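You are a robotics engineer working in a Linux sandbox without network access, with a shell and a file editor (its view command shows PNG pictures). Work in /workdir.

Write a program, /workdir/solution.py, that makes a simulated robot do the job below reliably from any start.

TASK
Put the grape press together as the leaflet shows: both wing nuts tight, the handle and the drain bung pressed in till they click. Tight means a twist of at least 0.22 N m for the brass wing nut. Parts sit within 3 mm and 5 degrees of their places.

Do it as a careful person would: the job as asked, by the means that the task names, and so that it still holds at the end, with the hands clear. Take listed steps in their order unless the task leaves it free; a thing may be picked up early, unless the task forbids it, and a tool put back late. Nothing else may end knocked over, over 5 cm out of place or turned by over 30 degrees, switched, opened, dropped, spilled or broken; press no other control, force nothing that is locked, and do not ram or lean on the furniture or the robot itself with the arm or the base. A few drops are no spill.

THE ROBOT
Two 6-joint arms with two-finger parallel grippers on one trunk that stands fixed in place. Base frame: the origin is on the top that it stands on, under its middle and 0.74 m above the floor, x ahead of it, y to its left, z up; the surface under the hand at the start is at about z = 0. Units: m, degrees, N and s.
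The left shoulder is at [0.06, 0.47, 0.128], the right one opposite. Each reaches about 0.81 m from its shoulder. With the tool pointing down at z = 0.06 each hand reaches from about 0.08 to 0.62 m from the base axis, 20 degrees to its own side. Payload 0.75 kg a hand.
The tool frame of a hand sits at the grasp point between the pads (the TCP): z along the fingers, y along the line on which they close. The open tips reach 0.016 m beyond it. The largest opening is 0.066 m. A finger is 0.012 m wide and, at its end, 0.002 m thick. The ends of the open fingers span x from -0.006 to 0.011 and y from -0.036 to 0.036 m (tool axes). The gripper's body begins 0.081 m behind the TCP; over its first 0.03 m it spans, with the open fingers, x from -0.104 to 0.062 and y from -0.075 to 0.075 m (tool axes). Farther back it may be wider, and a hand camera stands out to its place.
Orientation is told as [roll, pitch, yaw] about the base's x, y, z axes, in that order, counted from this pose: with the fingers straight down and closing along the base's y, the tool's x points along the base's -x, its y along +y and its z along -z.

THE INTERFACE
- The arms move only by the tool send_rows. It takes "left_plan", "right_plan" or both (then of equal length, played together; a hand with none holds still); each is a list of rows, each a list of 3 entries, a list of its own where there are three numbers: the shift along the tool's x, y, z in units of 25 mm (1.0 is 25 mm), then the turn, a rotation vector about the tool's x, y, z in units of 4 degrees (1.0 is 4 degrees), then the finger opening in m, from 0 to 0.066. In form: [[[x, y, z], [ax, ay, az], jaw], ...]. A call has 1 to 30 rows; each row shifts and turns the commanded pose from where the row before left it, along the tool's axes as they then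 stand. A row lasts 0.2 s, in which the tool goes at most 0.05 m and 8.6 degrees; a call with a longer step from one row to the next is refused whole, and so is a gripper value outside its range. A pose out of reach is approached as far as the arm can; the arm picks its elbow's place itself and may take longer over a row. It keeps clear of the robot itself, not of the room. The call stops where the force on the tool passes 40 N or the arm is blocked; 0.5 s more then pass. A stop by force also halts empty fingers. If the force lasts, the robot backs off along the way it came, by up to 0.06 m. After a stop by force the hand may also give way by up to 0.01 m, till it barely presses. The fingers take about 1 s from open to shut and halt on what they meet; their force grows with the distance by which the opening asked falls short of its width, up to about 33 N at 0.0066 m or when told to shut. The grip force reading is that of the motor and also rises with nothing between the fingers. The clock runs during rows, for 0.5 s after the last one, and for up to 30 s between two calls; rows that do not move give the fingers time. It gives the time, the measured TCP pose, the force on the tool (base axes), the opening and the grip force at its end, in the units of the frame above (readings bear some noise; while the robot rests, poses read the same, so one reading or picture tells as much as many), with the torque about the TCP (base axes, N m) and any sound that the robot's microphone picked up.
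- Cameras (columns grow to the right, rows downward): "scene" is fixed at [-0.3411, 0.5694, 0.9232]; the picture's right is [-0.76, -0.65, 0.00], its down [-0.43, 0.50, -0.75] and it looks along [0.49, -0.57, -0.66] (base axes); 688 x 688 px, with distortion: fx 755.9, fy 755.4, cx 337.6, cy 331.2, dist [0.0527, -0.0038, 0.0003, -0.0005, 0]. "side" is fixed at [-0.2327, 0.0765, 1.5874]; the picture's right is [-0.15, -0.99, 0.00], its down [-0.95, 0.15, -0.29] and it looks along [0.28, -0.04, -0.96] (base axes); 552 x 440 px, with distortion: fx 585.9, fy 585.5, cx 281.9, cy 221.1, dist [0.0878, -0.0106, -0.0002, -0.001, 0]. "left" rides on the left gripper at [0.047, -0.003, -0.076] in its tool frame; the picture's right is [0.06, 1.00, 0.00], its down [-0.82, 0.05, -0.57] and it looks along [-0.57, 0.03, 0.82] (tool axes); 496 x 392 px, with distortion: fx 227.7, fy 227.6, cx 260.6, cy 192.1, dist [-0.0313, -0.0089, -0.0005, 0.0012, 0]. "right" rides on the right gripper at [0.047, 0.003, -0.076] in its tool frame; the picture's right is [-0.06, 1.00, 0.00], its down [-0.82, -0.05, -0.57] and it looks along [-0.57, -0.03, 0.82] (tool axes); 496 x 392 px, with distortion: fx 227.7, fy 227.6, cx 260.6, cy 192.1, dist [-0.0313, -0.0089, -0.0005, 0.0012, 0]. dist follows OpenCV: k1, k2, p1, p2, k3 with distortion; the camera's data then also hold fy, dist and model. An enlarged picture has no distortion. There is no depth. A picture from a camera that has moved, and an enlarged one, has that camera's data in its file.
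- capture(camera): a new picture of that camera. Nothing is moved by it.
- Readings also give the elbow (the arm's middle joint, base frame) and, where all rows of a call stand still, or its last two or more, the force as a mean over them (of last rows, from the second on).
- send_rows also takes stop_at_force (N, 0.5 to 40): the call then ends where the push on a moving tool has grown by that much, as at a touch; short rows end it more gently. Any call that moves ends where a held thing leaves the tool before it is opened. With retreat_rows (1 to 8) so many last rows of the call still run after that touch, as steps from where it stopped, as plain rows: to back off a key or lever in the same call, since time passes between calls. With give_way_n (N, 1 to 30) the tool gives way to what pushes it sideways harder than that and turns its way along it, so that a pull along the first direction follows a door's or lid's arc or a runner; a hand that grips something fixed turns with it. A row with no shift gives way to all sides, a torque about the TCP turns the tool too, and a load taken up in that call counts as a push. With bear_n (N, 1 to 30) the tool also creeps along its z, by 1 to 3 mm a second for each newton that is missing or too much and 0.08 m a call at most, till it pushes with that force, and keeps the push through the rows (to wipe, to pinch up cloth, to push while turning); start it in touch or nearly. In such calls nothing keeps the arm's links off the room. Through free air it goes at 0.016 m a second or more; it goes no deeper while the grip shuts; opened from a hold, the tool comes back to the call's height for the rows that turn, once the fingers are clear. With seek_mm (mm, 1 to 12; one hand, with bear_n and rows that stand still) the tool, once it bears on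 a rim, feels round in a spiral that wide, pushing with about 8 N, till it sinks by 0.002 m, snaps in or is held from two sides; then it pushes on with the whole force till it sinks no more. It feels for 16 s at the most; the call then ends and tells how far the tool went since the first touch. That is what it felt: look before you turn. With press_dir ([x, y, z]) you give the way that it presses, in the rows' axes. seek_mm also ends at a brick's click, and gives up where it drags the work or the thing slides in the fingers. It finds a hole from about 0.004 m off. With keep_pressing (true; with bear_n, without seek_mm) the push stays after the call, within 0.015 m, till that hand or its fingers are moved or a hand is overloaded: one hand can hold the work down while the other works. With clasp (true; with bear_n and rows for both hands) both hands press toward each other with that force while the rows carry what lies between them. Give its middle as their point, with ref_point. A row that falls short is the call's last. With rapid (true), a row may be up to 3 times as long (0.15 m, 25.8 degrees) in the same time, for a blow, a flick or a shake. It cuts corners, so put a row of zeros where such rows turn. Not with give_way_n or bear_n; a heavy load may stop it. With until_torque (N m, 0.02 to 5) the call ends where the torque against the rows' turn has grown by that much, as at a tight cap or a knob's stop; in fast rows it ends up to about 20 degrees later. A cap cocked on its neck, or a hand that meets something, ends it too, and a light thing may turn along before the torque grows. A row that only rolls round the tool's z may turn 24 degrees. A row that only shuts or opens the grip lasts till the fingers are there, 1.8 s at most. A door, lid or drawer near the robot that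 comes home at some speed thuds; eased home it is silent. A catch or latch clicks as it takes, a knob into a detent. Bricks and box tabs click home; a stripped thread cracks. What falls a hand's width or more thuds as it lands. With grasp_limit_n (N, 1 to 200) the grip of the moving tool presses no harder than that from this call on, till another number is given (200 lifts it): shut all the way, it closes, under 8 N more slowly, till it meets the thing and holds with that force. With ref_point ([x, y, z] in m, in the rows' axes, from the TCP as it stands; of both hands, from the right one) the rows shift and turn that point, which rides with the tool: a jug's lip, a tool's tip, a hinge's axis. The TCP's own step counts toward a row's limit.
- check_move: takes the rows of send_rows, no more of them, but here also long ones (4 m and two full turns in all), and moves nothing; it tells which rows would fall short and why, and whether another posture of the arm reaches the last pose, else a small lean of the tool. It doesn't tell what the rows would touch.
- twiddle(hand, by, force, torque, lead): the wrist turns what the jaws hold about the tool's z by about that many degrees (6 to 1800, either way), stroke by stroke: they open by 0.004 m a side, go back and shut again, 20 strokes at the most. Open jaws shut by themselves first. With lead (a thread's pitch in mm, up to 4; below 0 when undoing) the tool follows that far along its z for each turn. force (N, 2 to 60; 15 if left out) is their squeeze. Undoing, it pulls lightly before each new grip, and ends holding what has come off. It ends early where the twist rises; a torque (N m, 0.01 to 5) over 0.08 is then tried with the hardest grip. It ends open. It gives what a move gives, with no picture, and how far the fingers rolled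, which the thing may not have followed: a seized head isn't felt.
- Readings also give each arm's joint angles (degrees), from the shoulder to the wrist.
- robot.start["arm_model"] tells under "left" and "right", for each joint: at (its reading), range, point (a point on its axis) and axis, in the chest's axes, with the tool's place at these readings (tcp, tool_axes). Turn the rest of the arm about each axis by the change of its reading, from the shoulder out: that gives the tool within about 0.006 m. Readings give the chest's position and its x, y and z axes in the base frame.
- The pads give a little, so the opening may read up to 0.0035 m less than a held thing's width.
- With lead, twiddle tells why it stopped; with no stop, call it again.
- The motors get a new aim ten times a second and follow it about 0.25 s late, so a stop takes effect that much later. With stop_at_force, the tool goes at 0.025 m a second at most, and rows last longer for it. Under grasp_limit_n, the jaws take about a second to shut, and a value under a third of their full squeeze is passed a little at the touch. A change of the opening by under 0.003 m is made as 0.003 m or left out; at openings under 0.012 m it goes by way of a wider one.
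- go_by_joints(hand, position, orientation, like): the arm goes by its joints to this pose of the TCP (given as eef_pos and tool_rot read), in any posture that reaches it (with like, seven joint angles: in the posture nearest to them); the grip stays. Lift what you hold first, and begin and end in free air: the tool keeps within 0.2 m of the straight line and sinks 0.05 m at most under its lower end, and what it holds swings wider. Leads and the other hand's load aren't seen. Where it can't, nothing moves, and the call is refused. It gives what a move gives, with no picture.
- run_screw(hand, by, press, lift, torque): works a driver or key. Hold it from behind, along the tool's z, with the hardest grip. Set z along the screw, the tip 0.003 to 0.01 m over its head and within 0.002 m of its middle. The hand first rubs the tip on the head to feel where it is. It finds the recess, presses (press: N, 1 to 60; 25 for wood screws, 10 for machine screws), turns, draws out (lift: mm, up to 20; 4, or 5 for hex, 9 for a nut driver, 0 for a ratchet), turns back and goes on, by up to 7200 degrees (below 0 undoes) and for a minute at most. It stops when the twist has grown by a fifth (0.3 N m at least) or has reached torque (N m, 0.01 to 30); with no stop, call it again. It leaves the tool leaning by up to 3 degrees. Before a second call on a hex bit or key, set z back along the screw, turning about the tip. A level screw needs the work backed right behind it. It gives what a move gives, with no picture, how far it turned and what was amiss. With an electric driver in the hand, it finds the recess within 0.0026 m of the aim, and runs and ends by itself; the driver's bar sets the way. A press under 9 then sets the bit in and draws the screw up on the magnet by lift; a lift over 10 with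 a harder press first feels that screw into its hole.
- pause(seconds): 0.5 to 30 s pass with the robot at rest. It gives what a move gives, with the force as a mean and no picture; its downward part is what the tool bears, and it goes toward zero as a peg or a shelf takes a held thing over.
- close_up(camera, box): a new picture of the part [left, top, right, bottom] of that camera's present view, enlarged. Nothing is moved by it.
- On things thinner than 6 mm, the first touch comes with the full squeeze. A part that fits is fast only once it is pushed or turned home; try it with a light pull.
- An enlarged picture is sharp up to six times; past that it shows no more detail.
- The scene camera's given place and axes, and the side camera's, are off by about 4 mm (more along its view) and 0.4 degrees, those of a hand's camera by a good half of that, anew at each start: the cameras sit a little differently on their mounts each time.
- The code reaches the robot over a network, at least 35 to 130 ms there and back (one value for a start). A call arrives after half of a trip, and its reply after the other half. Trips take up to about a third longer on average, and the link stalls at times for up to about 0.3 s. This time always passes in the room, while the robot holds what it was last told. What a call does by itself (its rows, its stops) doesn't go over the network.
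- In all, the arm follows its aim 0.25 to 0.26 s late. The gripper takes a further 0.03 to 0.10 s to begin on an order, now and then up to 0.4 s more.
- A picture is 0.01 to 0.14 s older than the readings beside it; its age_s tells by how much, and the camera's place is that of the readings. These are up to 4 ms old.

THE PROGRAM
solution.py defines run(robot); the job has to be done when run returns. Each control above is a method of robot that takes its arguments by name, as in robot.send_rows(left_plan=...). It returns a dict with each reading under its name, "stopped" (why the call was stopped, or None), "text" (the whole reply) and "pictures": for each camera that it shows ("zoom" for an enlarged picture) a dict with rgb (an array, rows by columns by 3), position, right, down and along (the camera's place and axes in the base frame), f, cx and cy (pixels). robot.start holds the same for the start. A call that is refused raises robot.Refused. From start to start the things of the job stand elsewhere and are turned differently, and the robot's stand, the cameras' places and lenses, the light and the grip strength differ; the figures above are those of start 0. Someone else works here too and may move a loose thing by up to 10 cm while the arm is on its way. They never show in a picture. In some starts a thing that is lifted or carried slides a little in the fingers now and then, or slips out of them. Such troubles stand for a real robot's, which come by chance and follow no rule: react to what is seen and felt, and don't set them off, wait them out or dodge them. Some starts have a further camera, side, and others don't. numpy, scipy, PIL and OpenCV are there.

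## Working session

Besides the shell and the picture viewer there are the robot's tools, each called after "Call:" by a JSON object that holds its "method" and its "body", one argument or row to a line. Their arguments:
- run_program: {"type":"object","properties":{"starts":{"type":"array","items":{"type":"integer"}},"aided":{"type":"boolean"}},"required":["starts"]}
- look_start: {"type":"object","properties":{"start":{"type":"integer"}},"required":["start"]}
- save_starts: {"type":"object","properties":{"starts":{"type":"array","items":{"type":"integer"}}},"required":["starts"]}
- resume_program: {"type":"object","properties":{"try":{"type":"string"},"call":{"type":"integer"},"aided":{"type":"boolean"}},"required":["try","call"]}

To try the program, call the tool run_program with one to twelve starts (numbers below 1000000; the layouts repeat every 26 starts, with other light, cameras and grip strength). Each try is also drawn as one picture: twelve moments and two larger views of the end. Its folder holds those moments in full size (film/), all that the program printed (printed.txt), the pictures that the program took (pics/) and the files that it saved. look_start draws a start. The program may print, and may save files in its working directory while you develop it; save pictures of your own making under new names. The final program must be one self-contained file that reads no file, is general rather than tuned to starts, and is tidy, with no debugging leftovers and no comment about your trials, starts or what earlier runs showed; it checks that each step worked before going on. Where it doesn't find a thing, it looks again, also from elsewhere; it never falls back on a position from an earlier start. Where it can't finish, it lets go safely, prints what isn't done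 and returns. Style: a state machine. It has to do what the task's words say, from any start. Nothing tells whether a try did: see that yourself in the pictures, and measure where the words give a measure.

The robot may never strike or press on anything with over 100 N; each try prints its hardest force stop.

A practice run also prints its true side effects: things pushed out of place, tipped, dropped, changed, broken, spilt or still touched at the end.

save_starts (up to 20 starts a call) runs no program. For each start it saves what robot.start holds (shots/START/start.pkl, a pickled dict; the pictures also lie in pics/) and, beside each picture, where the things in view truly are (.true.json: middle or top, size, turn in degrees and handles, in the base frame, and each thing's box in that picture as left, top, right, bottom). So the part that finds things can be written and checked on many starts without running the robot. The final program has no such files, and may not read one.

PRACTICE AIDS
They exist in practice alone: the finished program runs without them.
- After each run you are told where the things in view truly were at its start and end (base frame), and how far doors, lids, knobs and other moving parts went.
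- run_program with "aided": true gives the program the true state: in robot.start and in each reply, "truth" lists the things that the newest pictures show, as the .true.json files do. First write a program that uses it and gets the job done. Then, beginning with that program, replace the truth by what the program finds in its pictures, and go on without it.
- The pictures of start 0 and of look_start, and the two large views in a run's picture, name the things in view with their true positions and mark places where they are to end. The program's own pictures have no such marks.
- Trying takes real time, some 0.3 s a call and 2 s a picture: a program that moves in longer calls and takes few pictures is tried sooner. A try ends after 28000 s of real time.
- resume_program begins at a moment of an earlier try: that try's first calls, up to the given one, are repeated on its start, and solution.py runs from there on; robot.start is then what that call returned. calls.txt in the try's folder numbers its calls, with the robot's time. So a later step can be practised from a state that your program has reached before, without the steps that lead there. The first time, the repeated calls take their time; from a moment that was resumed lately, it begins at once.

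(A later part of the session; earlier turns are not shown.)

```bash
cd /workdir; cat src/a_geom.py src/c_parts.py
```

```text
"""Assembles the grape press with both arms.

The program is a state machine.  Every part is found by fitting a small mesh
model to the pictures.  The hand cameras' views of the bolted base calibrate
each arm, and a friction model of the joints lets it stop where it is wanted.
"""
import contextlib
import itertools
import math
from collections import Counter

import cv2
import numpy as np
from scipy.ndimage import distance_transform_edt
from scipy.optimize import linear_sum_assignment
from scipy.spatial import ConvexHull
from scipy.spatial.transform import Rotation

MM = 1e-3
DEG = math.pi / 180
UP = np.array([0.0, 0.0, 1.0])
HANDS = ("left", "right")


# ---------------------------------------------------------------- poses

def rot_x(a):
    c, s = math.cos(a), math.sin(a)
    return np.array([[1, 0, 0], [0, c, -s], [0, s, c]])


def rot_y(a):
    c, s = math.cos(a), math.sin(a)
    return np.array([[c, 0, s], [0, 1, 0], [-s, 0, c]])


def rot_z(a):
    c, s = math.cos(a), math.sin(a)
    return np.array([[c, -s, 0], [s, c, 0], [0, 0, 1]])


def turn(w):
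    """Rotation matrix of a rotation vector."""
    x, y, z = w
    a = math.sqrt(x * x + y * y + z * z)
    K = np.array([[0, -z, y], [z, 0, -x], [-y, x, 0]])
    if a < 1e-9:
        return np.eye(3) + K
    return np.eye(3) + math.sin(a) / a * K + (1 - math.cos(a)) / (a * a) * K @ K


def turn_vector(R):
    return Rotation.from_matrix(R).as_rotvec()


def pose(p=(0, 0, 0), R=None):
    T = np.eye(4)
    T[:3, 3] = p
    if R is not None:
        T[:3, :3] = R
    return T


def flat_pose(x, y, yaw=0.0, z=0.0):
    return pose((x, y, z), rot_z(yaw))


def inverse(T):
    return pose(-T[:3, :3].T @ T[:3, 3], T[:3, :3].T)


def place(T, points):
    return np.asarray(points, float) @ T[:3, :3].T + T[:3, 3]


def nudged(T, v):
    """T shifted by v[:3] and turned about its own origin by v[3:], in the outer axes."""
    return pose(T[:3, 3] + v[:3], turn(v[3:6]) @ T[:3, :3])


def offset(A, B):
    """The nudge that takes pose A to pose B."""
    return np.r_[B[:3, 3] - A[:3, 3], turn_vector(B[:3, :3] @ A[:3, :3].T)]


def shifted(T, d):
    return pose(T[:3, 3] + d, T[:3, :3])


def raised(T, dz):
    return shifted(T, UP * dz)


def spun(T, point, angle):
    """T turned about the upright line through a point."""
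    return pose(point, rot_z(angle)) @ pose(-point) @ T


def yaw_of(T):
    return math.atan2(T[1, 0], T[0, 0])


def tilt_of(T):
    return math.acos(min(1.0, max(-1.0, T[2, 2])))


def wrap(a, period=2 * math.pi):
    return (a + period / 2) % period - period / 2


def norm(v):
    return float(np.linalg.norm(v))


def unit(v):
    return np.asarray(v, float) / max(norm(v), 1e-12)



# ---------------------------------------------------------------- the parts (sizes in mm)

POST_Y, SLOT_RADIUS, DECK_Z = 94.0, 58.0, 30.1
SLEEVE_Z, SHOULDER_Z, STUD_Z = 62.0, 158.3, 188.0
DRAIN_X, SPOUT_Z = -106.0, 21.7
SLOT_ANGLES = [(15 + 30 * k) * DEG for k in range(12)]
STAVE_LENGTH, SLOT_FLOOR_Z, RACK_FLOOR_Z = 115.7, 12.0, 8.0
BAR_Z, SPINDLE_Z, SQUARE_Z = 39.0, 73.0, 87.0
POCKETS = [(x, y) for x in (-46, 0, 46) for y in (-26, 26)]
PINCH, TIP = np.array([3.0, 0, 10.0]), np.array([2.2, 0, 16.0])
X, Y, Z = np.eye(3)


class Grip:
    """The tool's pose in a part's frame, with the part's width there and the opening that clears it.

    `cost` rates the grip, and `fits` tells whether it is firm enough to fit the part with, or only to carry it.
    """

    def __init__(self, point, closing, along, tilt, width, opening, cost=0.0, fits=True, pinch=PINCH):
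        axes = np.stack([np.cross(closing, along), closing, along], 1) @ rot_y(-tilt * DEG)
        self.T = pose(np.asarray(point) * MM, axes) @ pose(-pinch * MM)
        self.width, self.opening, self.cost, self.fits = width * MM, opening * MM, cost, fits
        self.release, self.mass = min(self.opening, self.width + 9 * MM), 0.0


def presses(height, x=0):
    """Ways to set the shut fingertips on a part's top."""
    return [Grip((x, 0, height), closing, -Z, tilt, 0, 0, abs(tilt) / 30, pinch=TIP)
            for closing in (X, Y) for tilt in (-15, -8, 0, 8, 15, 25)]


class Kind:
    """A sort of thing: its looks, its bulk, the poses it rests in and the ways to hold it.

    `turns` tells how often it looks the same in one turn about its z axis; 0 stands for round.
    It is set down in the pose `set_down`, from which it settles into the first of its `rests`.
    """

    def __init__(self, name, pieces, solids, turns, rests=(np.eye(4),), mass=0.0, centre_z=0.0, grips=(),
                 set_down=None, presses=()):
        self.name, self.mesh, self.solids, self.turns, self.rests = name, in_mm(*pieces), solids, turns, rests
        self.mass, self.centre, self.grips, self.presses = mass, Z * centre_z * MM, grips, presses
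        for grip in grips:
            grip.mass = mass
        self.set_down = rests[0] if set_down is None else set_down
        a, b = (self.mesh.corners[self.mesh.edges[:, k]] for k in (0, 1))
        points = np.vstack([np.linspace(u, v, 2 + int(norm(v - u) / 0.007)) for u, v in zip(a, b)])
        points = points[np.argsort(-np.linalg.norm(points - self.centre, axis=1))]
        points = points[np.unique(np.round(points / 0.007), axis=0, return_index=True)[1]]
        self.balls = np.column_stack([points, np.zeros(len(points))])
        self.radius = float(np.linalg.norm(points - self.centre, axis=1).max())

    def alike(self, T):
        """The poses that cannot be told from T."""
        count = self.turns or 24
        if not self.turns and abs(T[2, 2]) < 0.7:
            T = T @ flat_pose(0, 0, math.atan2(T[2, 1], T[2, 0]))
        return [T @ flat_pose(0, 0, 2 * math.pi * k / count) for k in range(count)]


def around(count):
    return [rot_z(2 * math.pi * k / count) @ X for k in range(count)]


def base_kind():
    pieces = [lathe([(81.5, 0), (81.5, 20.2), (79.5, 20.2), (79.5, 7.2), (60, 7.2), (60, 0)], RED, 48, closed=True),
              lathe([(72.8, 5), (72.8, DECK_Z)], RED, 12),
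              block(43, 32, 0, SPOUT_Z, RED).moved((-100.5, 0, 0)),
              hole(circle(5.1, SPOUT_Z, 16) + (DRAIN_X, 0, 0), RED)]
    slot = hole(oblong(12.1, 23.2, DECK_Z) + (SLOT_RADIUS, 0, 0), RED)
    pieces += [slot.moved(R=rot_z(a)) for a in SLOT_ANGLES]
    solids = [tube(81.5, 0, 21), tube(72, 0, DECK_Z), box(43, 32, 0, SPOUT_Z, (-100.5, 0)), box(37, 261, 0, 12)]
    for side in (1, -1):
        post = joined(lathe([(9.7, 5), (9.7, SLEEVE_Z)], RED, 16), lathe([(6, 57), (6, SHOULDER_Z)], STEEL, 16),
                      lathe([(4, 155), (4, STUD_Z - 1), (3, STUD_Z)], STEEL, 16))
        pieces += [post.moved((0, side * POST_Y, 0)), block(37, 60.6, 0, 11.3, RED).moved((0, side * 100.3, 0))]
        solids += [tube(r, 0, z, at=(0, side * POST_Y)) for r, z in ((9.7, SLEEVE_Z), (6, SHOULDER_Z), (4, STUD_Z))]
    return Kind("base", pieces, solids, 1)


def stave_kind():
    grips = [Grip((0, 0, STAVE_LENGTH - 8), closing, -Z, tilt, width, width + 14, cost + abs(tilt - 8) / 40)
             for closing, width, cost in ((X, 12, 0), (Y, 23, 0.4)) for tilt in (-8, 0, 8, 16, 24, 32)]
    grips += [Grip((0, 0, STAVE_LENGTH - depth), closing, -Z, tilt, width, width + 14, 0.5, False, PINCH + 2 * Z)
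              for closing, width in ((X, 12), (Y, 23)) for tilt, depth in ((50, 12), (70, 25), (90, 35), (-60, 20))]
    rings = [oblong(9.2, 20.2, 0, 0.05), oblong(12, 23, 2.2, 1.4), oblong(12, 23, STAVE_LENGTH - 1.4, 1.4),
             oblong(9.2, 20.2, STAVE_LENGTH, 0.05)]
    lying = pose((-58 * MM, 0, 6 * MM), rot_y(90 * DEG)), pose((0, 58 * MM, 11.5 * MM), rot_x(90 * DEG))
    return Kind("stave", [loft(rings, OAK)], [box(12, 23, 0, STAVE_LENGTH)], 2, (np.eye(4), *lying),
                mass=0.025, centre_z=STAVE_LENGTH / 2, grips=grips, presses=presses(STAVE_LENGTH))


def rack_kind(full):
    pieces = [block(136, 97, 0, RACK_FLOOR_Z, OAK)] + [block(29.7, 36.8, 4, 28, OAK).moved((*at, 0)) for at in POCKETS]
    if full:
        pieces += [block(12, 23, RACK_FLOOR_Z, RACK_FLOOR_Z + STAVE_LENGTH, OAK, 1.5).moved((*at, 0)) for at in POCKETS]
    return Kind("rack", pieces, [box(136, 97, 0, RACK_FLOOR_Z), box(122, 89, 0, 28)], 2, centre_z=40 if full else 14)


def hoop_kind():
    pieces = [lathe([(69.5, 0), (69.5, 16), (66, 16), (66, 0)], BLACK, 48, closed=True)]
    for side in (1, -1):
        pieces += [block(40, 26, 0, 16, BLACK).moved((side * 88, 0, 0)), hole(circle(6.7, 16, 16) + (side * POST_Y, 0, 0), BLACK)]
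    grips = [Grip((87, 0, 14), closing, -Z, tilt, 42, 56, abs(tilt - 5) / 40) for closing in (X, -X) for tilt in (0, 15, 30, 42)]
    return Kind("eared hoop", pieces, [tube(69.5, 0, 16, 66), box(40, 26, 0, 16, (88, 0)), box(40, 26, 0, 16, (-88, 0))],
                2, mass=0.15, centre_z=8, grips=grips, presses=presses(16, 106))


def top_kind():
    pieces = [lathe([(69.5, 0), (69.5, 19), (54.6, 19), (54.6, 16), (66, 16), (66, 0)], TIN, 48, closed=True)]
    grips = [Grip((62, 0, 18), closing, -Z, tilt, 15, 31, abs(tilt - 10) / 40) for closing in (X, -X) for tilt in (0, 12, 24)]
    return Kind("top hoop", pieces, [tube(69.5, 0, 19, 66), tube(69.5, 16, 19, 54.6)], 0,
                mass=0.12, centre_z=12, grips=grips, presses=presses(19, 62))


def follower_kind():
    pieces = [lathe([(47.5, 0), (50.5, 3), (50.5, 14)], OAK, 48), lathe([(15, 5), (15, 83.6)], OAK),
              lathe([(11, 80), (11, 84)], STEEL)]
    grips = [Grip((0, 0, 73), Y, -Z, tilt, 30, 46, abs(tilt - 8) / 40) for tilt in (-10, 0, 10, 20, 30, 40)]
    return Kind("follower", pieces, [tube(50.5, 0, 14), tube(15, 0, 84)], 0, mass=0.12, centre_z=25, grips=grips,
                presses=presses(84))


def beam_kind():
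    pieces = [block(220, 26, BAR_Z, BAR_Z + 16, RED), lathe([(17, 35), (17, 59), (14.5, 62)], RED),
              lathe([(7.5, 0), (7.5, SPINDLE_Z)], STEEL, 16), block(10, 10, 60, SQUARE_Z, STEEL)]
    pieces += [hole(circle(4.4, BAR_Z + 16, 16) + (side * POST_Y, 0, 0), RED) for side in (1, -1)]
    grips = [Grip((0, 0, 50), Y, -Z, tilt, 34, 52, abs(tilt - 10) / 40, False) for tilt in (-10, 0, 10, 20, 30, 40)]
    grips += [Grip((0, 0, SPINDLE_Z + 9.4 + abs(tilt) / 13), X, -Z, tilt, 10, 26, abs(tilt - 5) / 40)
              for tilt in (-10, 0, 10, 20, 30, 40, 50)]
    return Kind("beam", pieces, [box(220, 26, BAR_Z, BAR_Z + 16), tube(17, 35, 62), tube(8, 0, SQUARE_Z)], 2,
                (np.eye(4), pose(Z * 12 * MM)), mass=0.3, centre_z=46, grips=grips, presses=presses(BAR_Z + 16, 72))


def nut_kind():
    wing = [(8.5, 1), (16, 4.1), (20.3, 13), (19.4, 21.1), (12.9, 22.1), (8.5, 10.9)]
    wing = loft([np.array([(x, y, z) for x, z in wing]) for y in (2.2, -2.2)], BRASS)
    pieces = [lathe([(9.3, 0), (9.3, 11)], BRASS), hole(circle(4.2, 11, 12), BRASS), wing, wing.moved(R=rot_z(math.pi))]
    grips = [Grip((0, 0, 13), X, -Z, tilt, 40.4, 54, abs(tilt) / 4, pinch=7 * Z) for tilt in (0, 4, -4)]
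    grips += [Grip((0, 0, 15), X, -Z, tilt, 40.4, 56, tilt / 30, False) for tilt in (15, 30)]
    grips += [Grip((0, 0, 7.5), Y, -Z, tilt, 18.6, 30, 0.5, False, PINCH + 3.5 * Z) for tilt in (0, 20)]
    return Kind("wing nut", pieces, [tube(9.3, 0, 11), box(40.4, 4.4, 3, 22)], 2, mass=0.03, centre_z=9, grips=grips)


def handle_kind():
    barrel = lathe([(5.3, 8), (8.2, 20), (9.2, 44.1), (7.2, 52.3), (3.1, 54.3)], OAK, 16)
    pieces = [loft([oblong(23.8, 23.8, 0), oblong(23.8, 23.8, 27.8), oblong(20.2, 20.2, 30)], BLACK),
              hole(oblong(10.5, 10.5, 0), BLACK).moved(R=rot_x(math.pi))]
    pieces += [barrel.moved((0, 0, 19.8), rot_y(side * 90 * DEG)) for side in (1, -1)]
    grips = [Grip((0, 0, 14), Y, -Z, tilt, 24, 40, abs(tilt - 5) / 40) for tilt in (-10, 0, 10, 20, 30)]
    grips += [Grip((end * 30, 0, 19.8), rot_x(roll * DEG) @ Z * end * side, rot_x(roll * DEG) @ -Y, tilt * side, 16.8, 26,
                   abs(tilt) / 60, False, PINCH + 2.5 * Z)
              for end in (1, -1) for side in (1, -1) for roll, tilt in ((20, 0), (18, 12), (0, 0), (0, 25))]
    edge = Y * 12 * MM
    return Kind("handle", pieces, [box(24, 24, 0, 30), box(108, 17, 11, 29)], 2,
                (np.eye(4), pose((0, 18 * MM, 12 * MM), rot_x(90 * DEG))), mass=0.08, centre_z=18, grips=grips,
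                set_down=pose(-edge, rot_x(18 * DEG)) @ pose(edge), presses=presses(30))


def bung_kind():
    pieces = [lathe([(9, 12), (9, 30), (7, 32)], OAK), lathe([(4, 0), (5, 2.2), (5, 14)], OAK, 16)]
    grips = [Grip((0, 0, 25), Y, -Z, tilt, 18, 34, abs(tilt - 45) / 40, True, PINCH + 3.5 * Z) for tilt in (-55, -45, 35, 45, 55, 62)]
    grips += [Grip((0, 0, 22), Y, -Z, tilt, 18, 32, 0.3, False, PINCH + 2 * Z) for tilt in (-90, 90, 115)]
    return Kind("bung", pieces, [tube(9, 12, 32), tube(5, 0, 12)], 0,
                (pose((-20 * MM, 0, 9 * MM), rot_y(90 * DEG)),), mass=0.005, centre_z=20, grips=grips,
                presses=presses(32))


def cradle_kind():
    pieces = [block(164, 52, 0, 6, OAK)]
    for x in (66, -66):
        pieces += [block(20, 44, 3, 48, OAK).moved((x, 0, 0))] + [block(20, 8, 45, 54, OAK).moved((x, y, 0)) for y in (18, -18)]
    return Kind("cradle", pieces, [box(164, 52, 0, 6), box(20, 44, 0, 54, (66, 0)), box(20, 44, 0, 54, (-66, 0))], 2, centre_z=20)


def leaflet_kind():
    slope = pose(R=rot_y(28 * DEG))
    return Kind("leaflet", [block(2, 421, 0, 292, PAPER).moved(R=slope[:3, :3])],
                [box(40, 431, 0, 297, (15, 0)).moved(slope), box(160, 431, 0, 30, (80, 0))], 1, centre_z=100)


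BASE, STAVE, RACK, FULL_RACK, HOOP, TOP = base_kind(), stave_kind(), rack_kind(False), rack_kind(True), hoop_kind(), top_kind()
FOLLOWER, BEAM, NUT, HANDLE, BUNG, CRADLE = follower_kind(), beam_kind(), nut_kind(), handle_kind(), bung_kind(), cradle_kind()
LEAFLET = leaflet_kind()
BLOCK = Kind("block", [block(40, 40, 0, 20, OAK), hole(circle(5.3, 20, 16), OAK)], [box(40, 40, 0, 20)], 4, centre_z=10)


class Seat:
    """A place in the press: the part's pose in the base's frame, and the heights over it at which the part may catch.

    Where a part is not put all the way down in one go, the first stretch ends at the height `free`.
    """

    def __init__(self, name, kind, x, y, z, yaw, gates, free=None):
        self.name, self.kind, self.T = name, kind, flat_pose(x * MM, y * MM, yaw, z * MM)
        self.slide = 0.0 if free is None else (free - z) * MM
        self.gates = [(gate - z) * MM - self.slide for gate in gates]
        self.clicks = kind in (HANDLE, BUNG)
        self.lift = self.gates[0] + (5 if kind is NUT else 8) * MM


STAVE_TOP_Z, BEAM_Z = SLOT_FLOOR_Z + STAVE_LENGTH, SHOULDER_Z - BAR_Z
SLOTS = [Seat(f"stave {k + 1}", STAVE, SLOT_RADIUS * math.cos(a), SLOT_RADIUS * math.sin(a), SLOT_FLOOR_Z, a, [DECK_Z])
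         for k, a in enumerate(np.take(SLOT_ANGLES, [2, 3, 8, 9, 1, 4, 7, 10, 0, 5, 6, 11]))]
HOOP_SEAT = Seat("eared hoop", HOOP, 0, 0, SLEEVE_Z, 90 * DEG, [STUD_Z, SHOULDER_Z, STAVE_TOP_Z], STAVE_TOP_Z - 5)
TOP_SEAT = Seat("top hoop", TOP, 0, 0, STAVE_TOP_Z - 16, 0, [STAVE_TOP_Z], STAVE_TOP_Z - 8)
FOLLOWER_SEAT = Seat("follower", FOLLOWER, 0, 0, DECK_Z, 0, [STAVE_TOP_Z + 3])
BEAM_SEAT = Seat("beam", BEAM, 0, 0, BEAM_Z, 90 * DEG, [STUD_Z - BAR_Z - 0.5])
NUT_SEATS = [Seat(f"{hand} wing nut", NUT, 0, side * POST_Y, SHOULDER_Z + 16.5, 0, [STUD_Z], STUD_Z - 6.5)
             for hand, side in zip(HANDS, (1, -1))]
HANDLE_SEAT = Seat("handle", HANDLE, 0, 0, BEAM_Z + SPINDLE_Z, 90 * DEG, [BEAM_Z + SQUARE_Z])
BUNG_SEAT = Seat("bung", BUNG, DRAIN_X, 0, SPOUT_Z - 9.7, 0, [SPOUT_Z])


class Thing:
    """One thing on the bench, in a hand or in the press."""

    def __init__(self, kind, T):
        self.kind, self.T, self.seat, self.checked = kind, T, None, None
        self.failures = Counter()

    @property
    def centre(self):
        return place(self.T, self.kind.centre)

    def solids(self, T=None):
        return [solid.moved(self.T if T is None else T) for solid in self.kind.solids]
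```

```bash
cd /workdir; cat src/e_arm.py src/f_space.py
```

```text
# ---------------------------------------------------------------- the arms

UPPER_ARM, FOREARM, WRIST = np.array([0.05955, 0, 0.3]), 0.3, 0.1997
JOINT_MIN = np.array([-171, -100, 22, -171, -101, -171]) * DEG
JOINT_MAX = np.array([171, 66, 170, 171, 122, 171]) * DEG
FINGERS_DOWN = np.diag([-1.0, 1.0, -1.0])
OPEN = 0.066
ROW_TIME = 0.2

LINK_MASSES = np.array([0.79, 0.32, 0.41, 0.115, 0.6])
SAG = np.array([0, 0.2, 0.1, 0.9, 0.8, 0]) * DEG           # per N m of the arm's own weight
GIVE = np.array([0.42, 0.42, 0.25, 1.5, 1.5, 2.0]) * DEG   # per N m of load
PLAY = np.array([0.22, 0.52, 0.25, 0.25, 0.28, 0.38]) * DEG
PLAY_GROWTH = np.array([0, 0.1, 0.08, 0, 0, 0]) * DEG      # per N m
CREEP = np.array([0.1, 0.14, 0.12, 0.2, 0.15, 0.22]) * DEG  # per second, at full play

FINGER_SECTIONS = [(16, -4, 8.5, 0, 2), (-46, -23, 28, 3.5, 22), (-53, -25, 30.5, 4, 23), (-60, -24, 27, 4.5, 23),
                   (-81, -14, 18, 5, 23)]
FINGERS = [in_mm(hull([(x, side * y, z) for z, x0, x1, y0, y1 in FINGER_SECTIONS
                       for x in (x0, x1) for y in (y0, y1)], BLACK)) for side in (1, -1)]


def finger_edges():
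    """The edges at which the open fingers stand out against the bench in their own camera."""
    corners = np.array([(-12.3, 2.3, -25), (-0.9, 0, 16), (9, 0, 16), (9, 1.3, 16), (17.2, 13.6, -20)]) * MM + Y * OPEN / 2
    edges = np.array([(1, 0), (2, 1), (4, 3), (5, 6), (6, 7), (8, 9)])
    return Mesh(np.vstack([corners, corners * (1, -1, 1)]), [], STEEL, edges, np.tile(-UP, (6, 2, 1)),
                np.ones(6, bool), np.full(6, STEEL))


def least_bend(mass):
    """The elbow angle below which the joints' friction reads as a force that comes near to stopping the arm."""
    return (60 + 70 * mass) * DEG


class Stopped(Exception):
    """A move was cut short."""


def angles_of(R):
    return Rotation.from_matrix(R @ FINGERS_DOWN).as_euler("xyz", degrees=True).tolist()


class Arm:
    """One arm: its kinematics, its calibration, and moves that make up for sag and friction.

    Joint vectors are true angles, that is readings plus the calibrated offsets.
    """

    def __init__(self, robot, hand):
        self.robot, self.hand = robot, hand
        self.side = 1 if hand == "left" else -1
        self.shoulder = np.add(robot.start["chest position"], robot.start["arm_model"][hand]["point"][1])
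        self.offsets, self.mount_error = np.zeros(6), np.zeros(6)
        self.bias, self.more_play = np.zeros(6), np.zeros(6)
        self.jaw, self.load, self.push, self.aim = OPEN, None, None, None
        self.clicked, self.daring = False, 13 * DEG
        self.read(robot.start)
        self.lens = self.nominal_mount = self.white = None

    # kinematics

    def chain(self, q):
        """The tool's pose, and a point on and the direction of each joint's axis."""
        R1 = rot_z(q[0])
        elbow = self.shoulder + R1 @ rot_y(q[1]) @ UPPER_ARM
        R3 = R1 @ rot_y(q[1] + q[2])
        wrist = elbow + R3[:, 2] * FOREARM
        R4 = R3 @ rot_z(q[3])
        R6 = R4 @ rot_y(q[4]) @ rot_z(q[5])
        return (pose(wrist + R6[:, 2] * WRIST, R6), np.array([self.shoulder, self.shoulder, elbow, wrist, wrist, wrist]),
                np.array([UP, R1[:, 1], R1[:, 1], R3[:, 2], R4[:, 1], R6[:, 2]]))

    def forward(self, q):
        return self.chain(q)[0]

    def jacobian(self, q, point=None):
        T, points, axes = self.chain(q)
        return np.vstack([np.cross(axes, (T[:3, 3] if point is None else point) - points).T, axes.T])

    def postures(self, T):
        """The joint vectors within the limits that put the tool at T."""
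        d = T[:3, 3] - T[:3, 2] * WRIST - self.shoulder
        upper, kink = norm(UPPER_ARM), math.atan2(UPPER_ARM[0], UPPER_ARM[2])
        cosine = (d @ d - upper ** 2 - FOREARM ** 2) / (2 * upper * FOREARM)
        if abs(cosine) > 1:
            return []
        bend, waist = math.acos(cosine), math.atan2(d[1], d[0])
        lean = (math.atan2(math.hypot(d[0], d[1]), d[2]) - kink
                - math.atan2(FOREARM * math.sin(bend), upper + FOREARM * cosine))
        M = (rot_z(waist) @ rot_y(lean + bend + kink)).T @ T[:3, :3]
        roll, pitch, spin = math.atan2(M[1, 2], M[0, 2]), math.acos(min(1.0, M[2, 2])), math.atan2(M[2, 1], -M[2, 0])
        both = [np.array([waist, lean, bend + kink, *w])
                for w in ((roll, pitch, spin), (wrap(roll + math.pi), -pitch, wrap(spin + math.pi)))]
        return [q for q in both if self.allows(q)]

    def allows(self, q):
        return bool(np.all((q - self.offsets >= JOINT_MIN) & (q - self.offsets <= JOINT_MAX)))

    def strain(self, q, mass=0.0):
        """How awkward a posture is: stretched, folded, near a limit, or with a straight or twisted wrist."""
        margin = np.minimum(q - self.offsets - JOINT_MIN, JOINT_MAX - q + self.offsets).min()
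        excess = np.array([(least_bend(mass) - q[2]) / DEG / (13 - 12 * mass), (q[2] / DEG - 138) / 12, (12 - margin / DEG) / 6,
                           (28 - abs(q[4]) / DEG) / 12, (abs(q[3]) / DEG - 50) / 70])
        return float((np.maximum(excess, 0) ** 2).sum())

    def posture_near(self, T, q, within=40 * DEG):
        return next((p for p in self.postures(T) if np.abs(p - q).max() < within), None)

    def solve(self, T, q, weight=1e-3):
        """The joint vector near q that suits the pose T best."""
        start, scale = q, np.array([1, 1, 1, 0.1, 0.1, 0.1])
        for _ in range(4):
            J = self.jacobian(q) * scale[:, None]
            q = q + np.linalg.solve(J.T @ J + weight ** 2 * np.eye(6),
                                    J.T @ (offset(self.forward(q), T) * scale) + weight ** 2 * (start - q))
        return q

    def straight(self, q, T, step=0.01):
        """Joint vectors along the straight line from q to the pose T, or None where there are none."""
        start = self.forward(q)
        way = offset(start, T)
        count = max(1, math.ceil(max(norm(way[:3]) / step, norm(way[3:]) / (5 * DEG))))
        path = [q]
        for k in range(1, count + 1):
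            path.append(self.posture_near(nudged(start, way * k / count), path[-1], 25 * DEG))
            if path[-1] is None:
                return None
        return path

    # readings

    def read(self, reply):
        angles = np.radians(reply[self.hand + "_joint angles"])[[0, 1, 3, 4, 5, 6]]
        angles[[0, 3, 5]] *= -self.side
        R = Rotation.from_euler("xyz", reply[self.hand + "_tool_rot"], degrees=True).as_matrix() @ FINGERS_DOWN
        self.reading = self.solve(pose(reply[self.hand + "_eef_pos"], R), angles, 0.1)
        self.width = reply[self.hand + "_width"]
        self.force = np.array(reply[self.hand + "_force"])
        self.reply = reply
        self.clicked |= any(line.startswith("heard") and ("snap" in line or "click" in line) for line in reply["text"].splitlines())

    @property
    def q(self):
        return self.reading + self.offsets

    @property
    def tool(self):
        return self.forward(self.q)

    @property
    def mass(self):
        return self.load[0] if self.load else 0.0

    @property
    def mount(self):
        return nudged(self.nominal_mount, self.mount_error)

    def camera(self, reading):
        return self.forward(reading + self.offsets) @ self.mount

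    def read_mount(self):
        self.read(self.robot.pause(seconds=3.0))
        self.lens = Picture(self.robot.capture(camera=self.hand)["pictures"][self.hand])
        self.nominal_mount = inverse(self.forward(self.reading)) @ self.lens.camera

    def photo(self, box=None):
        """A new picture of the hand camera, or an enlarged part of it."""
        if box is None:
            data = self.robot.capture(camera=self.hand)["pictures"][self.hand]
        else:
            data = self.robot.close_up(camera=self.hand, box=[int(v) for v in box])["pictures"]["zoom"]
        picture = Picture(data, white=self.white)
        self.reading = self.solve(picture.camera @ inverse(self.nominal_mount), self.reading, 0.01)
        picture.arm, picture.reading, picture.width = self, self.reading, self.width
        return picture

    def fingers(self, T, width):
        return [(mesh, T @ pose((0, side * width / 2, 0))) for mesh, side in zip(FINGERS, (1, -1))]

    # moves

    def command(self, q, drag):
        """The joint command that holds the arm at q; drag, from -1 to 1, is the friction to be overcome."""
        T, points, axes = self.chain(q)
        shoulder, elbow, wrist = points[0], points[2], points[3]
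        centres = np.array([shoulder + 0.68 * (elbow - shoulder), elbow + 0.35 * (wrist - elbow),
                            elbow + 0.83 * (wrist - elbow), wrist + 0.045 * T[:3, 2], wrist + 0.11 * T[:3, 2]])
        levers = np.cross(axes, UP) * 9.81
        carried = np.triu(np.ones((6, 6)))[:, 1:] * LINK_MASSES
        own = np.einsum("jk,jki,ji->j", carried, centres[None] - points[:, None], levers)
        load = np.zeros(6)
        if self.load is not None:
            mass, centre = self.load
            load = mass * np.einsum("ji,ji->j", place(T, centre) - points, levers)
        if self.push is not None:
            force, point = self.push
            load = load - np.cross(axes, place(T, point) - points) @ force
        play = PLAY + PLAY_GROWTH * np.abs(own + load) + self.more_play
        return q - self.offsets - SAG * own - GIVE * load + self.bias + drag * play

    def take_aim(self):
        """Sets the commanded pose outright, so that later rows start from a known one."""
        self.aim = self.forward(self.command(self.q, 0))
        self.read(self.robot.go_by_joints(hand=self.hand, position=self.aim[:3, 3].tolist(),
                                          orientation=angles_of(self.aim[:3, :3])))

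    def paced(self, path, speed):
        """The path cut into one joint vector per row, easing in and out."""
        path = np.array(path)
        poses = [self.forward(q) for q in path]
        cost = [max(norm(d[:3]) / 0.036, norm(d[3:]) / (7.4 * DEG), np.abs(b - a).max() / (10 * DEG))
                for a, b, d in zip(path, path[1:], map(offset, poses, poses[1:]))]
        speed = np.broadcast_to(speed, len(path))
        at = np.r_[0, np.cumsum(cost / np.minimum(speed[1:], speed[:-1]))]
        count = math.ceil(at[-1] + 0.9) if at[-1] > 0.5 else 1
        steps = np.ones(count)
        steps[[0, -1]] = 0.5
        marks = np.r_[0, np.cumsum(steps)] / steps.sum() * at[-1]
        return np.stack([np.interp(marks, at, column) for column in path.T], 1)

    def stepped(self, marks):
        """Where the arm is stretched, lets shoulder and elbow take turns, so that their friction does not add up."""
        out = [marks[0]]
        for first in range(0, len(marks) - 1, 3):
            stretch = marks[first:first + 4]
            a, b = stretch[0], stretch[-1]
            if min(a[2], b[2]) > least_bend(self.mass) - self.daring or (b[1] - a[1]) * (b[2] - a[2]) >= 0:
                out += list(stretch[1:])
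                continue
            middle, corner = (a + b) / 2, (a + b) / 2
            corner[1:3] = np.minimum(a, b)[1:3]
            corner = self.solve(shifted(self.forward(middle), self.chain(corner)[1][3] - self.chain(middle)[1][3]), corner)
            out += [a + s * (corner - a) for s in (0, 0.25, 0.75, 1, 1, 1)] + [corner + s * (b - corner) for s in (0.25, 0.75, 1, 1)]
        return np.array(out)

    def rows_to(self, aims):
        rows, before = [], self.aim
        for aim in aims:
            way = offset(before, aim)
            count = max(1, math.ceil(max(norm(way[:3]) / 0.049, norm(way[3:]) / (8.5 * DEG))))
            marks = [nudged(before, way * k / count) for k in range(count + 1)]
            for a, b in zip(marks, marks[1:]):
                step = inverse(a) @ b
                rows.append(([(step[:3, 3] / 0.025).tolist(), (turn_vector(step[:3, :3]) / (4 * DEG)).tolist(), self.jaw], b))
            before = aim
        return rows

    def send(self, aims, **options):
        rows = self.rows_to(aims)
        for first in range(0, len(rows), 30):
            part = rows[first:first + 30]
            self.read(self.robot.send_rows(**{self.hand + "_plan": [row for row, _ in part]}, **options))
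            self.aim = part[-1][1]
            if self.reply["stopped"]:
                self.aim = self.forward(self.reading)
                if self.q[2] < least_bend(self.mass) and self.push is None:
                    self.daring = max(0.0, self.daring - 6 * DEG)
                raise Stopped(self.reply["stopped"])

    def follow(self, path, speed=1.0, **options):
        """Moves along the joint vectors of a path and comes to rest at its end."""
        self.track(self.stepped(self.paced(path, speed)), **options)

    def sway_to(self, T, point, sway, twist=0.0, turning=0.13, rows=28, period=7):
        """A short move to T, during which a point in the tool's axes swings by `sway` and twists to and fro.

        The direction of the swing turns, so that the point crosses its middle from all sides.
        """
        J = self.jacobian(self.q, place(self.tool, point))[[0, 1, 2, 5]] * np.array([1, 1, 0.5, 0.1])[:, None]
        share = J.T * np.array([1, 0.002, 0.5, 1, 1, 1])[:, None]
        phase = np.arange(rows + 1) * 2 * math.pi / period
        size = np.interp(np.linspace(0, 1, rows + 1), [0, 0.1, 0.85, 1], [0, 0.7, 1.2, 0])
        way = np.sin(phase) * np.exp(1j * (turning * phase + np.random.uniform(0, 6.3)))
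        wanted = size * np.array([sway * way.real, sway * way.imag, 0 * phase, 0.1 * twist * np.sin(0.62 * phase)])
        swaying = share @ np.linalg.solve(J @ share + 1e-4 * np.eye(4), wanted)
        self.track(self.solve(T, self.q) + swaying.T, learn=False, sinking=True, relax=False)

    def track(self, marks, learn=True, relax=True, sinking=False, **options):
        """Plays one joint vector per row."""
        marks = np.vstack([marks[:1], marks, marks[-1:]])
        steps = np.vstack([np.zeros(6), np.diff(marks, axis=0), np.zeros(6)])
        drags = np.clip((steps[:-2] + 1.01 * steps[1:-1] + steps[2:]) / (3 * ROW_TIME * CREEP), -1, 1)
        if sinking:
            drags[:, 1] = 1
        aims = [self.forward(self.command(q, drag)) for q, drag in zip(marks[1:], drags)]
        if relax:
            aims.append(self.forward(self.command(marks[-1], 0)))
        self.send(aims, **options)
        if learn:
            drag = drags[-1]
            miss = np.clip(marks[-1] - self.q, -0.6 * DEG, 0.6 * DEG) * (np.abs(drag) > 0.5)
            self.bias += 0.35 * miss
            self.more_play = np.clip(self.more_play + 0.35 * miss * np.sign(drag), -0.6 * PLAY, 1.5 * PLAY)

    def settle(self, T, points=((0, 0, 0),), tolerance=0.5 * MM, tries=3, height=0.4):
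        """Small moves until points, given in the tool's axes, lie where the pose T puts them; height counts less."""
        for attempt in range(tries + 1):
            miss = np.linalg.norm((place(self.tool, points) - place(T, points)) * (1, 1, height), axis=1).max()
            if miss < tolerance or attempt == tries:
                return miss
            self.follow([self.q, self.solve(T, self.q)], 0.3)

    def roll(self, angle, step, **options):
        """Turns the tool about its own z axis; tells whether that ended early."""
        count = math.ceil(abs(angle) / step - 1e-6)
        row = [[0, 0, 0], [0, 0, angle / count / (4 * DEG)], self.jaw]
        self.read(self.robot.send_rows(**{self.hand + "_plan": [row] * count}, **options))
        self.aim = self.forward(self.reading) if self.reply["stopped"] else self.aim @ pose(R=rot_z(angle))
        return self.reply["stopped"]

    @property
    def twist(self):
        """The torque that works against a turn of the tool about its z axis."""
        return -float(np.dot(self.reply[self.hand + "_ft_torque"], self.forward(self.reading)[:3, 2]))

    def set_jaw(self, width, **options):
        self.jaw = float(np.clip(width, 0, OPEN))
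        self.send([self.aim], **options)

# ---------------------------------------------------------------- clearance and paths

def gaps(balls, solids, far=0.03, floor=0.0):
    """For each set of balls (x, y, z, radius), its least distance from the solids and the bench top."""
    balls = np.asarray(balls)
    least = np.minimum((balls[..., 2] - balls[..., 3]).min(1) - floor, far)
    if not solids:
        return least
    low = balls[..., 2] - balls[..., 3] < max(s.high[2] for s in solids) + far
    owner, balls = np.nonzero(low)[0], balls[low]
    if not len(balls):
        return least
    centres, radii = balls[:, :3], balls[:, 3]
    lows, highs = centres - radii[:, None] - far, centres + radii[:, None] + far
    all_low, all_high = lows.min(0), highs.max(0)
    for solid in solids:
        if np.all(solid.low < all_high) and np.all(solid.high > all_low):
            near = np.flatnonzero(np.all((lows < solid.high) & (highs > solid.low), axis=1))
            if len(near):
                np.minimum.at(least, owner[near], solid.distance(centres[near]) - radii[near])
    return least


def finger_balls():
    sections = np.array(FINGER_SECTIONS, float)[::-1]
    balls = []
    for z in np.r_[np.arange(16, -25, -3.0), np.arange(-27, -82, -6.0)]:
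        x0, x1, y0, y1 = (np.interp(z, sections[:, 0], sections[:, k]) for k in range(1, 5))
        xs = np.linspace(x0, x1, 2 + int((x1 - x0) / 11))
        balls += [(x, y, z, (16 - z) / 40) for x in xs for y in (y0, y1)]
        balls += [(x, (y0 + y1) / 2, z, (16 - z) / 40) for x in (x0, x1) if y1 - y0 > 10]
    return np.array(balls) * MM


FINGER_BALLS = finger_balls()
BODY_BALLS = np.array([(x, y, -92, 14) for x in (-7, 10) for y in np.linspace(-65, 65, 9)]
                      + [(-82, y, z, 25) for y in (-6, 6) for z in (-112, -122)]
                      + [(-50, 0, -126, 18), (48, 0, -87, 16), (30, 0, -95, 14), (0, -25, -112, 20), (0, 25, -112, 20)]
                      + [(0, 0, z, 36) for z in (-128, -152, -176, -200)]) * MM


def hand_balls(width):
    finger = FINGER_BALLS + (0, width / 2, 0, 0)
    return np.vstack([finger, finger * (1, -1, 1, 1), BODY_BALLS])


def balls_at(T, balls):
    return np.column_stack([place(T, balls[:, :3]), balls[:, 3]])


def arm_balls(arm, q, balls):
    """The balls that ride with the tool, and those of the forearm."""
    T, points, _ = arm.chain(q)
    forearm = np.column_stack([np.linspace(points[2], points[3], 9)[:-1], np.full(8, 0.036)])
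    return np.vstack([balls_at(T, balls), forearm])


def path_gaps(arm, path, balls, solids, far=0.03):
    return gaps([arm_balls(arm, q, balls) for q in path], solids, far)


def arched(arm, start, goal, height):
    """The joint line between two postures, with the wrist lifted by a height between its ends."""
    reach = norm(arm.forward(start)[:3, 3] - arm.forward(goal)[:3, 3]) + 2 * height
    count = max(3, math.ceil(max(reach / 0.018, np.abs(goal - start).max() / (5 * DEG))))
    path = []
    for s in np.linspace(0, 1, count + 1):
        lift = height * min(1.0, 6 * s * (1 - s)) if height else 0.0
        eased = s if not height else s * s * (3 - 2 * s)
        q = start + eased * (goal - start)
        if lift:
            d = arm.chain(q)[1][3] - arm.shoulder + UP * lift
            length = min(norm(d), max(0.54 - 0.13 * arm.mass, norm(d - UP * lift)))
            upper, kink = norm(UPPER_ARM), math.atan2(UPPER_ARM[0], UPPER_ARM[2])
            bend = math.acos((length ** 2 - upper ** 2 - FOREARM ** 2) / (2 * upper * FOREARM))
            lean = (math.acos(min(1.0, d[2] / length)) - kink
                    - math.atan2(FOREARM * math.sin(bend), upper + FOREARM * math.cos(bend)))
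            pitch = q[4] + (q[1] + q[2] - lean - bend - kink) * math.cos(q[3])
            pitch = np.clip(pitch, JOINT_MIN[4] + arm.offsets[4], JOINT_MAX[4] + arm.offsets[4])
            q = np.array([q[0], lean, bend + kink, q[3], pitch, q[5]])
        path.append(q)
    return path


def keeps_clear(arm, path, balls, solids, margin):
    """Whether a path keeps a margin from the solids; near its ends, as much as they allow."""
    found = path_gaps(arm, path, balls, solids, margin)
    tips = np.array([arm.forward(q)[:3, 3] for q in path])
    way = np.r_[0, np.cumsum(np.maximum(np.linalg.norm(np.diff(tips, axis=0), axis=1),
                                        0.1 * np.abs(np.diff(path, axis=0)).max(1)))]
    near_ends = np.minimum(found[0] + 0.15 * np.maximum(way - 0.03, 0), found[-1] + 0.15 * np.maximum(way[-1] - way - 0.03, 0))
    return bool(np.all(found >= np.minimum(margin, 0.8 * near_ends - 0.0005)))


def ways_out(arm, q, balls, solids):
    """Straight strokes that lead from a posture into freer air, the most promising first."""
    T, here = arm.forward(q), path_gaps(arm, [q], balls, solids)[0]
    shifts = [UP * z for z in (0.05, 0.12)] + [d * r + UP * z for d in around(12) for r, z in ((0.045, 0.005), (0.09, 0.02))]
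    found = []
    for shift in shifts:
        path = arm.straight(q, shifted(T, shift), 0.006)
        if path is not None and arm.strain(path[-1], arm.mass) < max(3.0, arm.strain(q, arm.mass)):
            room = path_gaps(arm, path, balls, solids)
            if room.min() > min(0.75 * here - 0.0005, 0.008):
                found.append((room[-1] + room.min() - 0.05 * norm(shift[:2]) - 0.004 * arm.strain(path[-1], arm.mass), path))
    return [path for _, path in sorted(found, key=lambda pair: -pair[0])]


def free_path(arm, start, goal, balls, solids, margin=0.02):
    """A joint path that keeps clear of the solids, or None."""
    def bridge(out, into):
        for height in (0, 0.03, 0.06, 0.1, 0.15, 0.2):
            middle = arched(arm, out[-1], into[-1], height)
            if keeps_clear(arm, middle, balls, solids, margin):
                return out[:-1] + middle + into[-2::-1]
        return None
    path = bridge([start], [goal])
    if path is None:
        outs, intos = ([[q]] + ways_out(arm, q, balls, solids)[:4] for q in (start, goal))
        pairs = sorted(itertools.product(range(len(outs)), range(len(intos))), key=sum)[1:]
        path = next(filter(None, (bridge(outs[i], intos[j]) for i, j in pairs)), None)
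    return path
```

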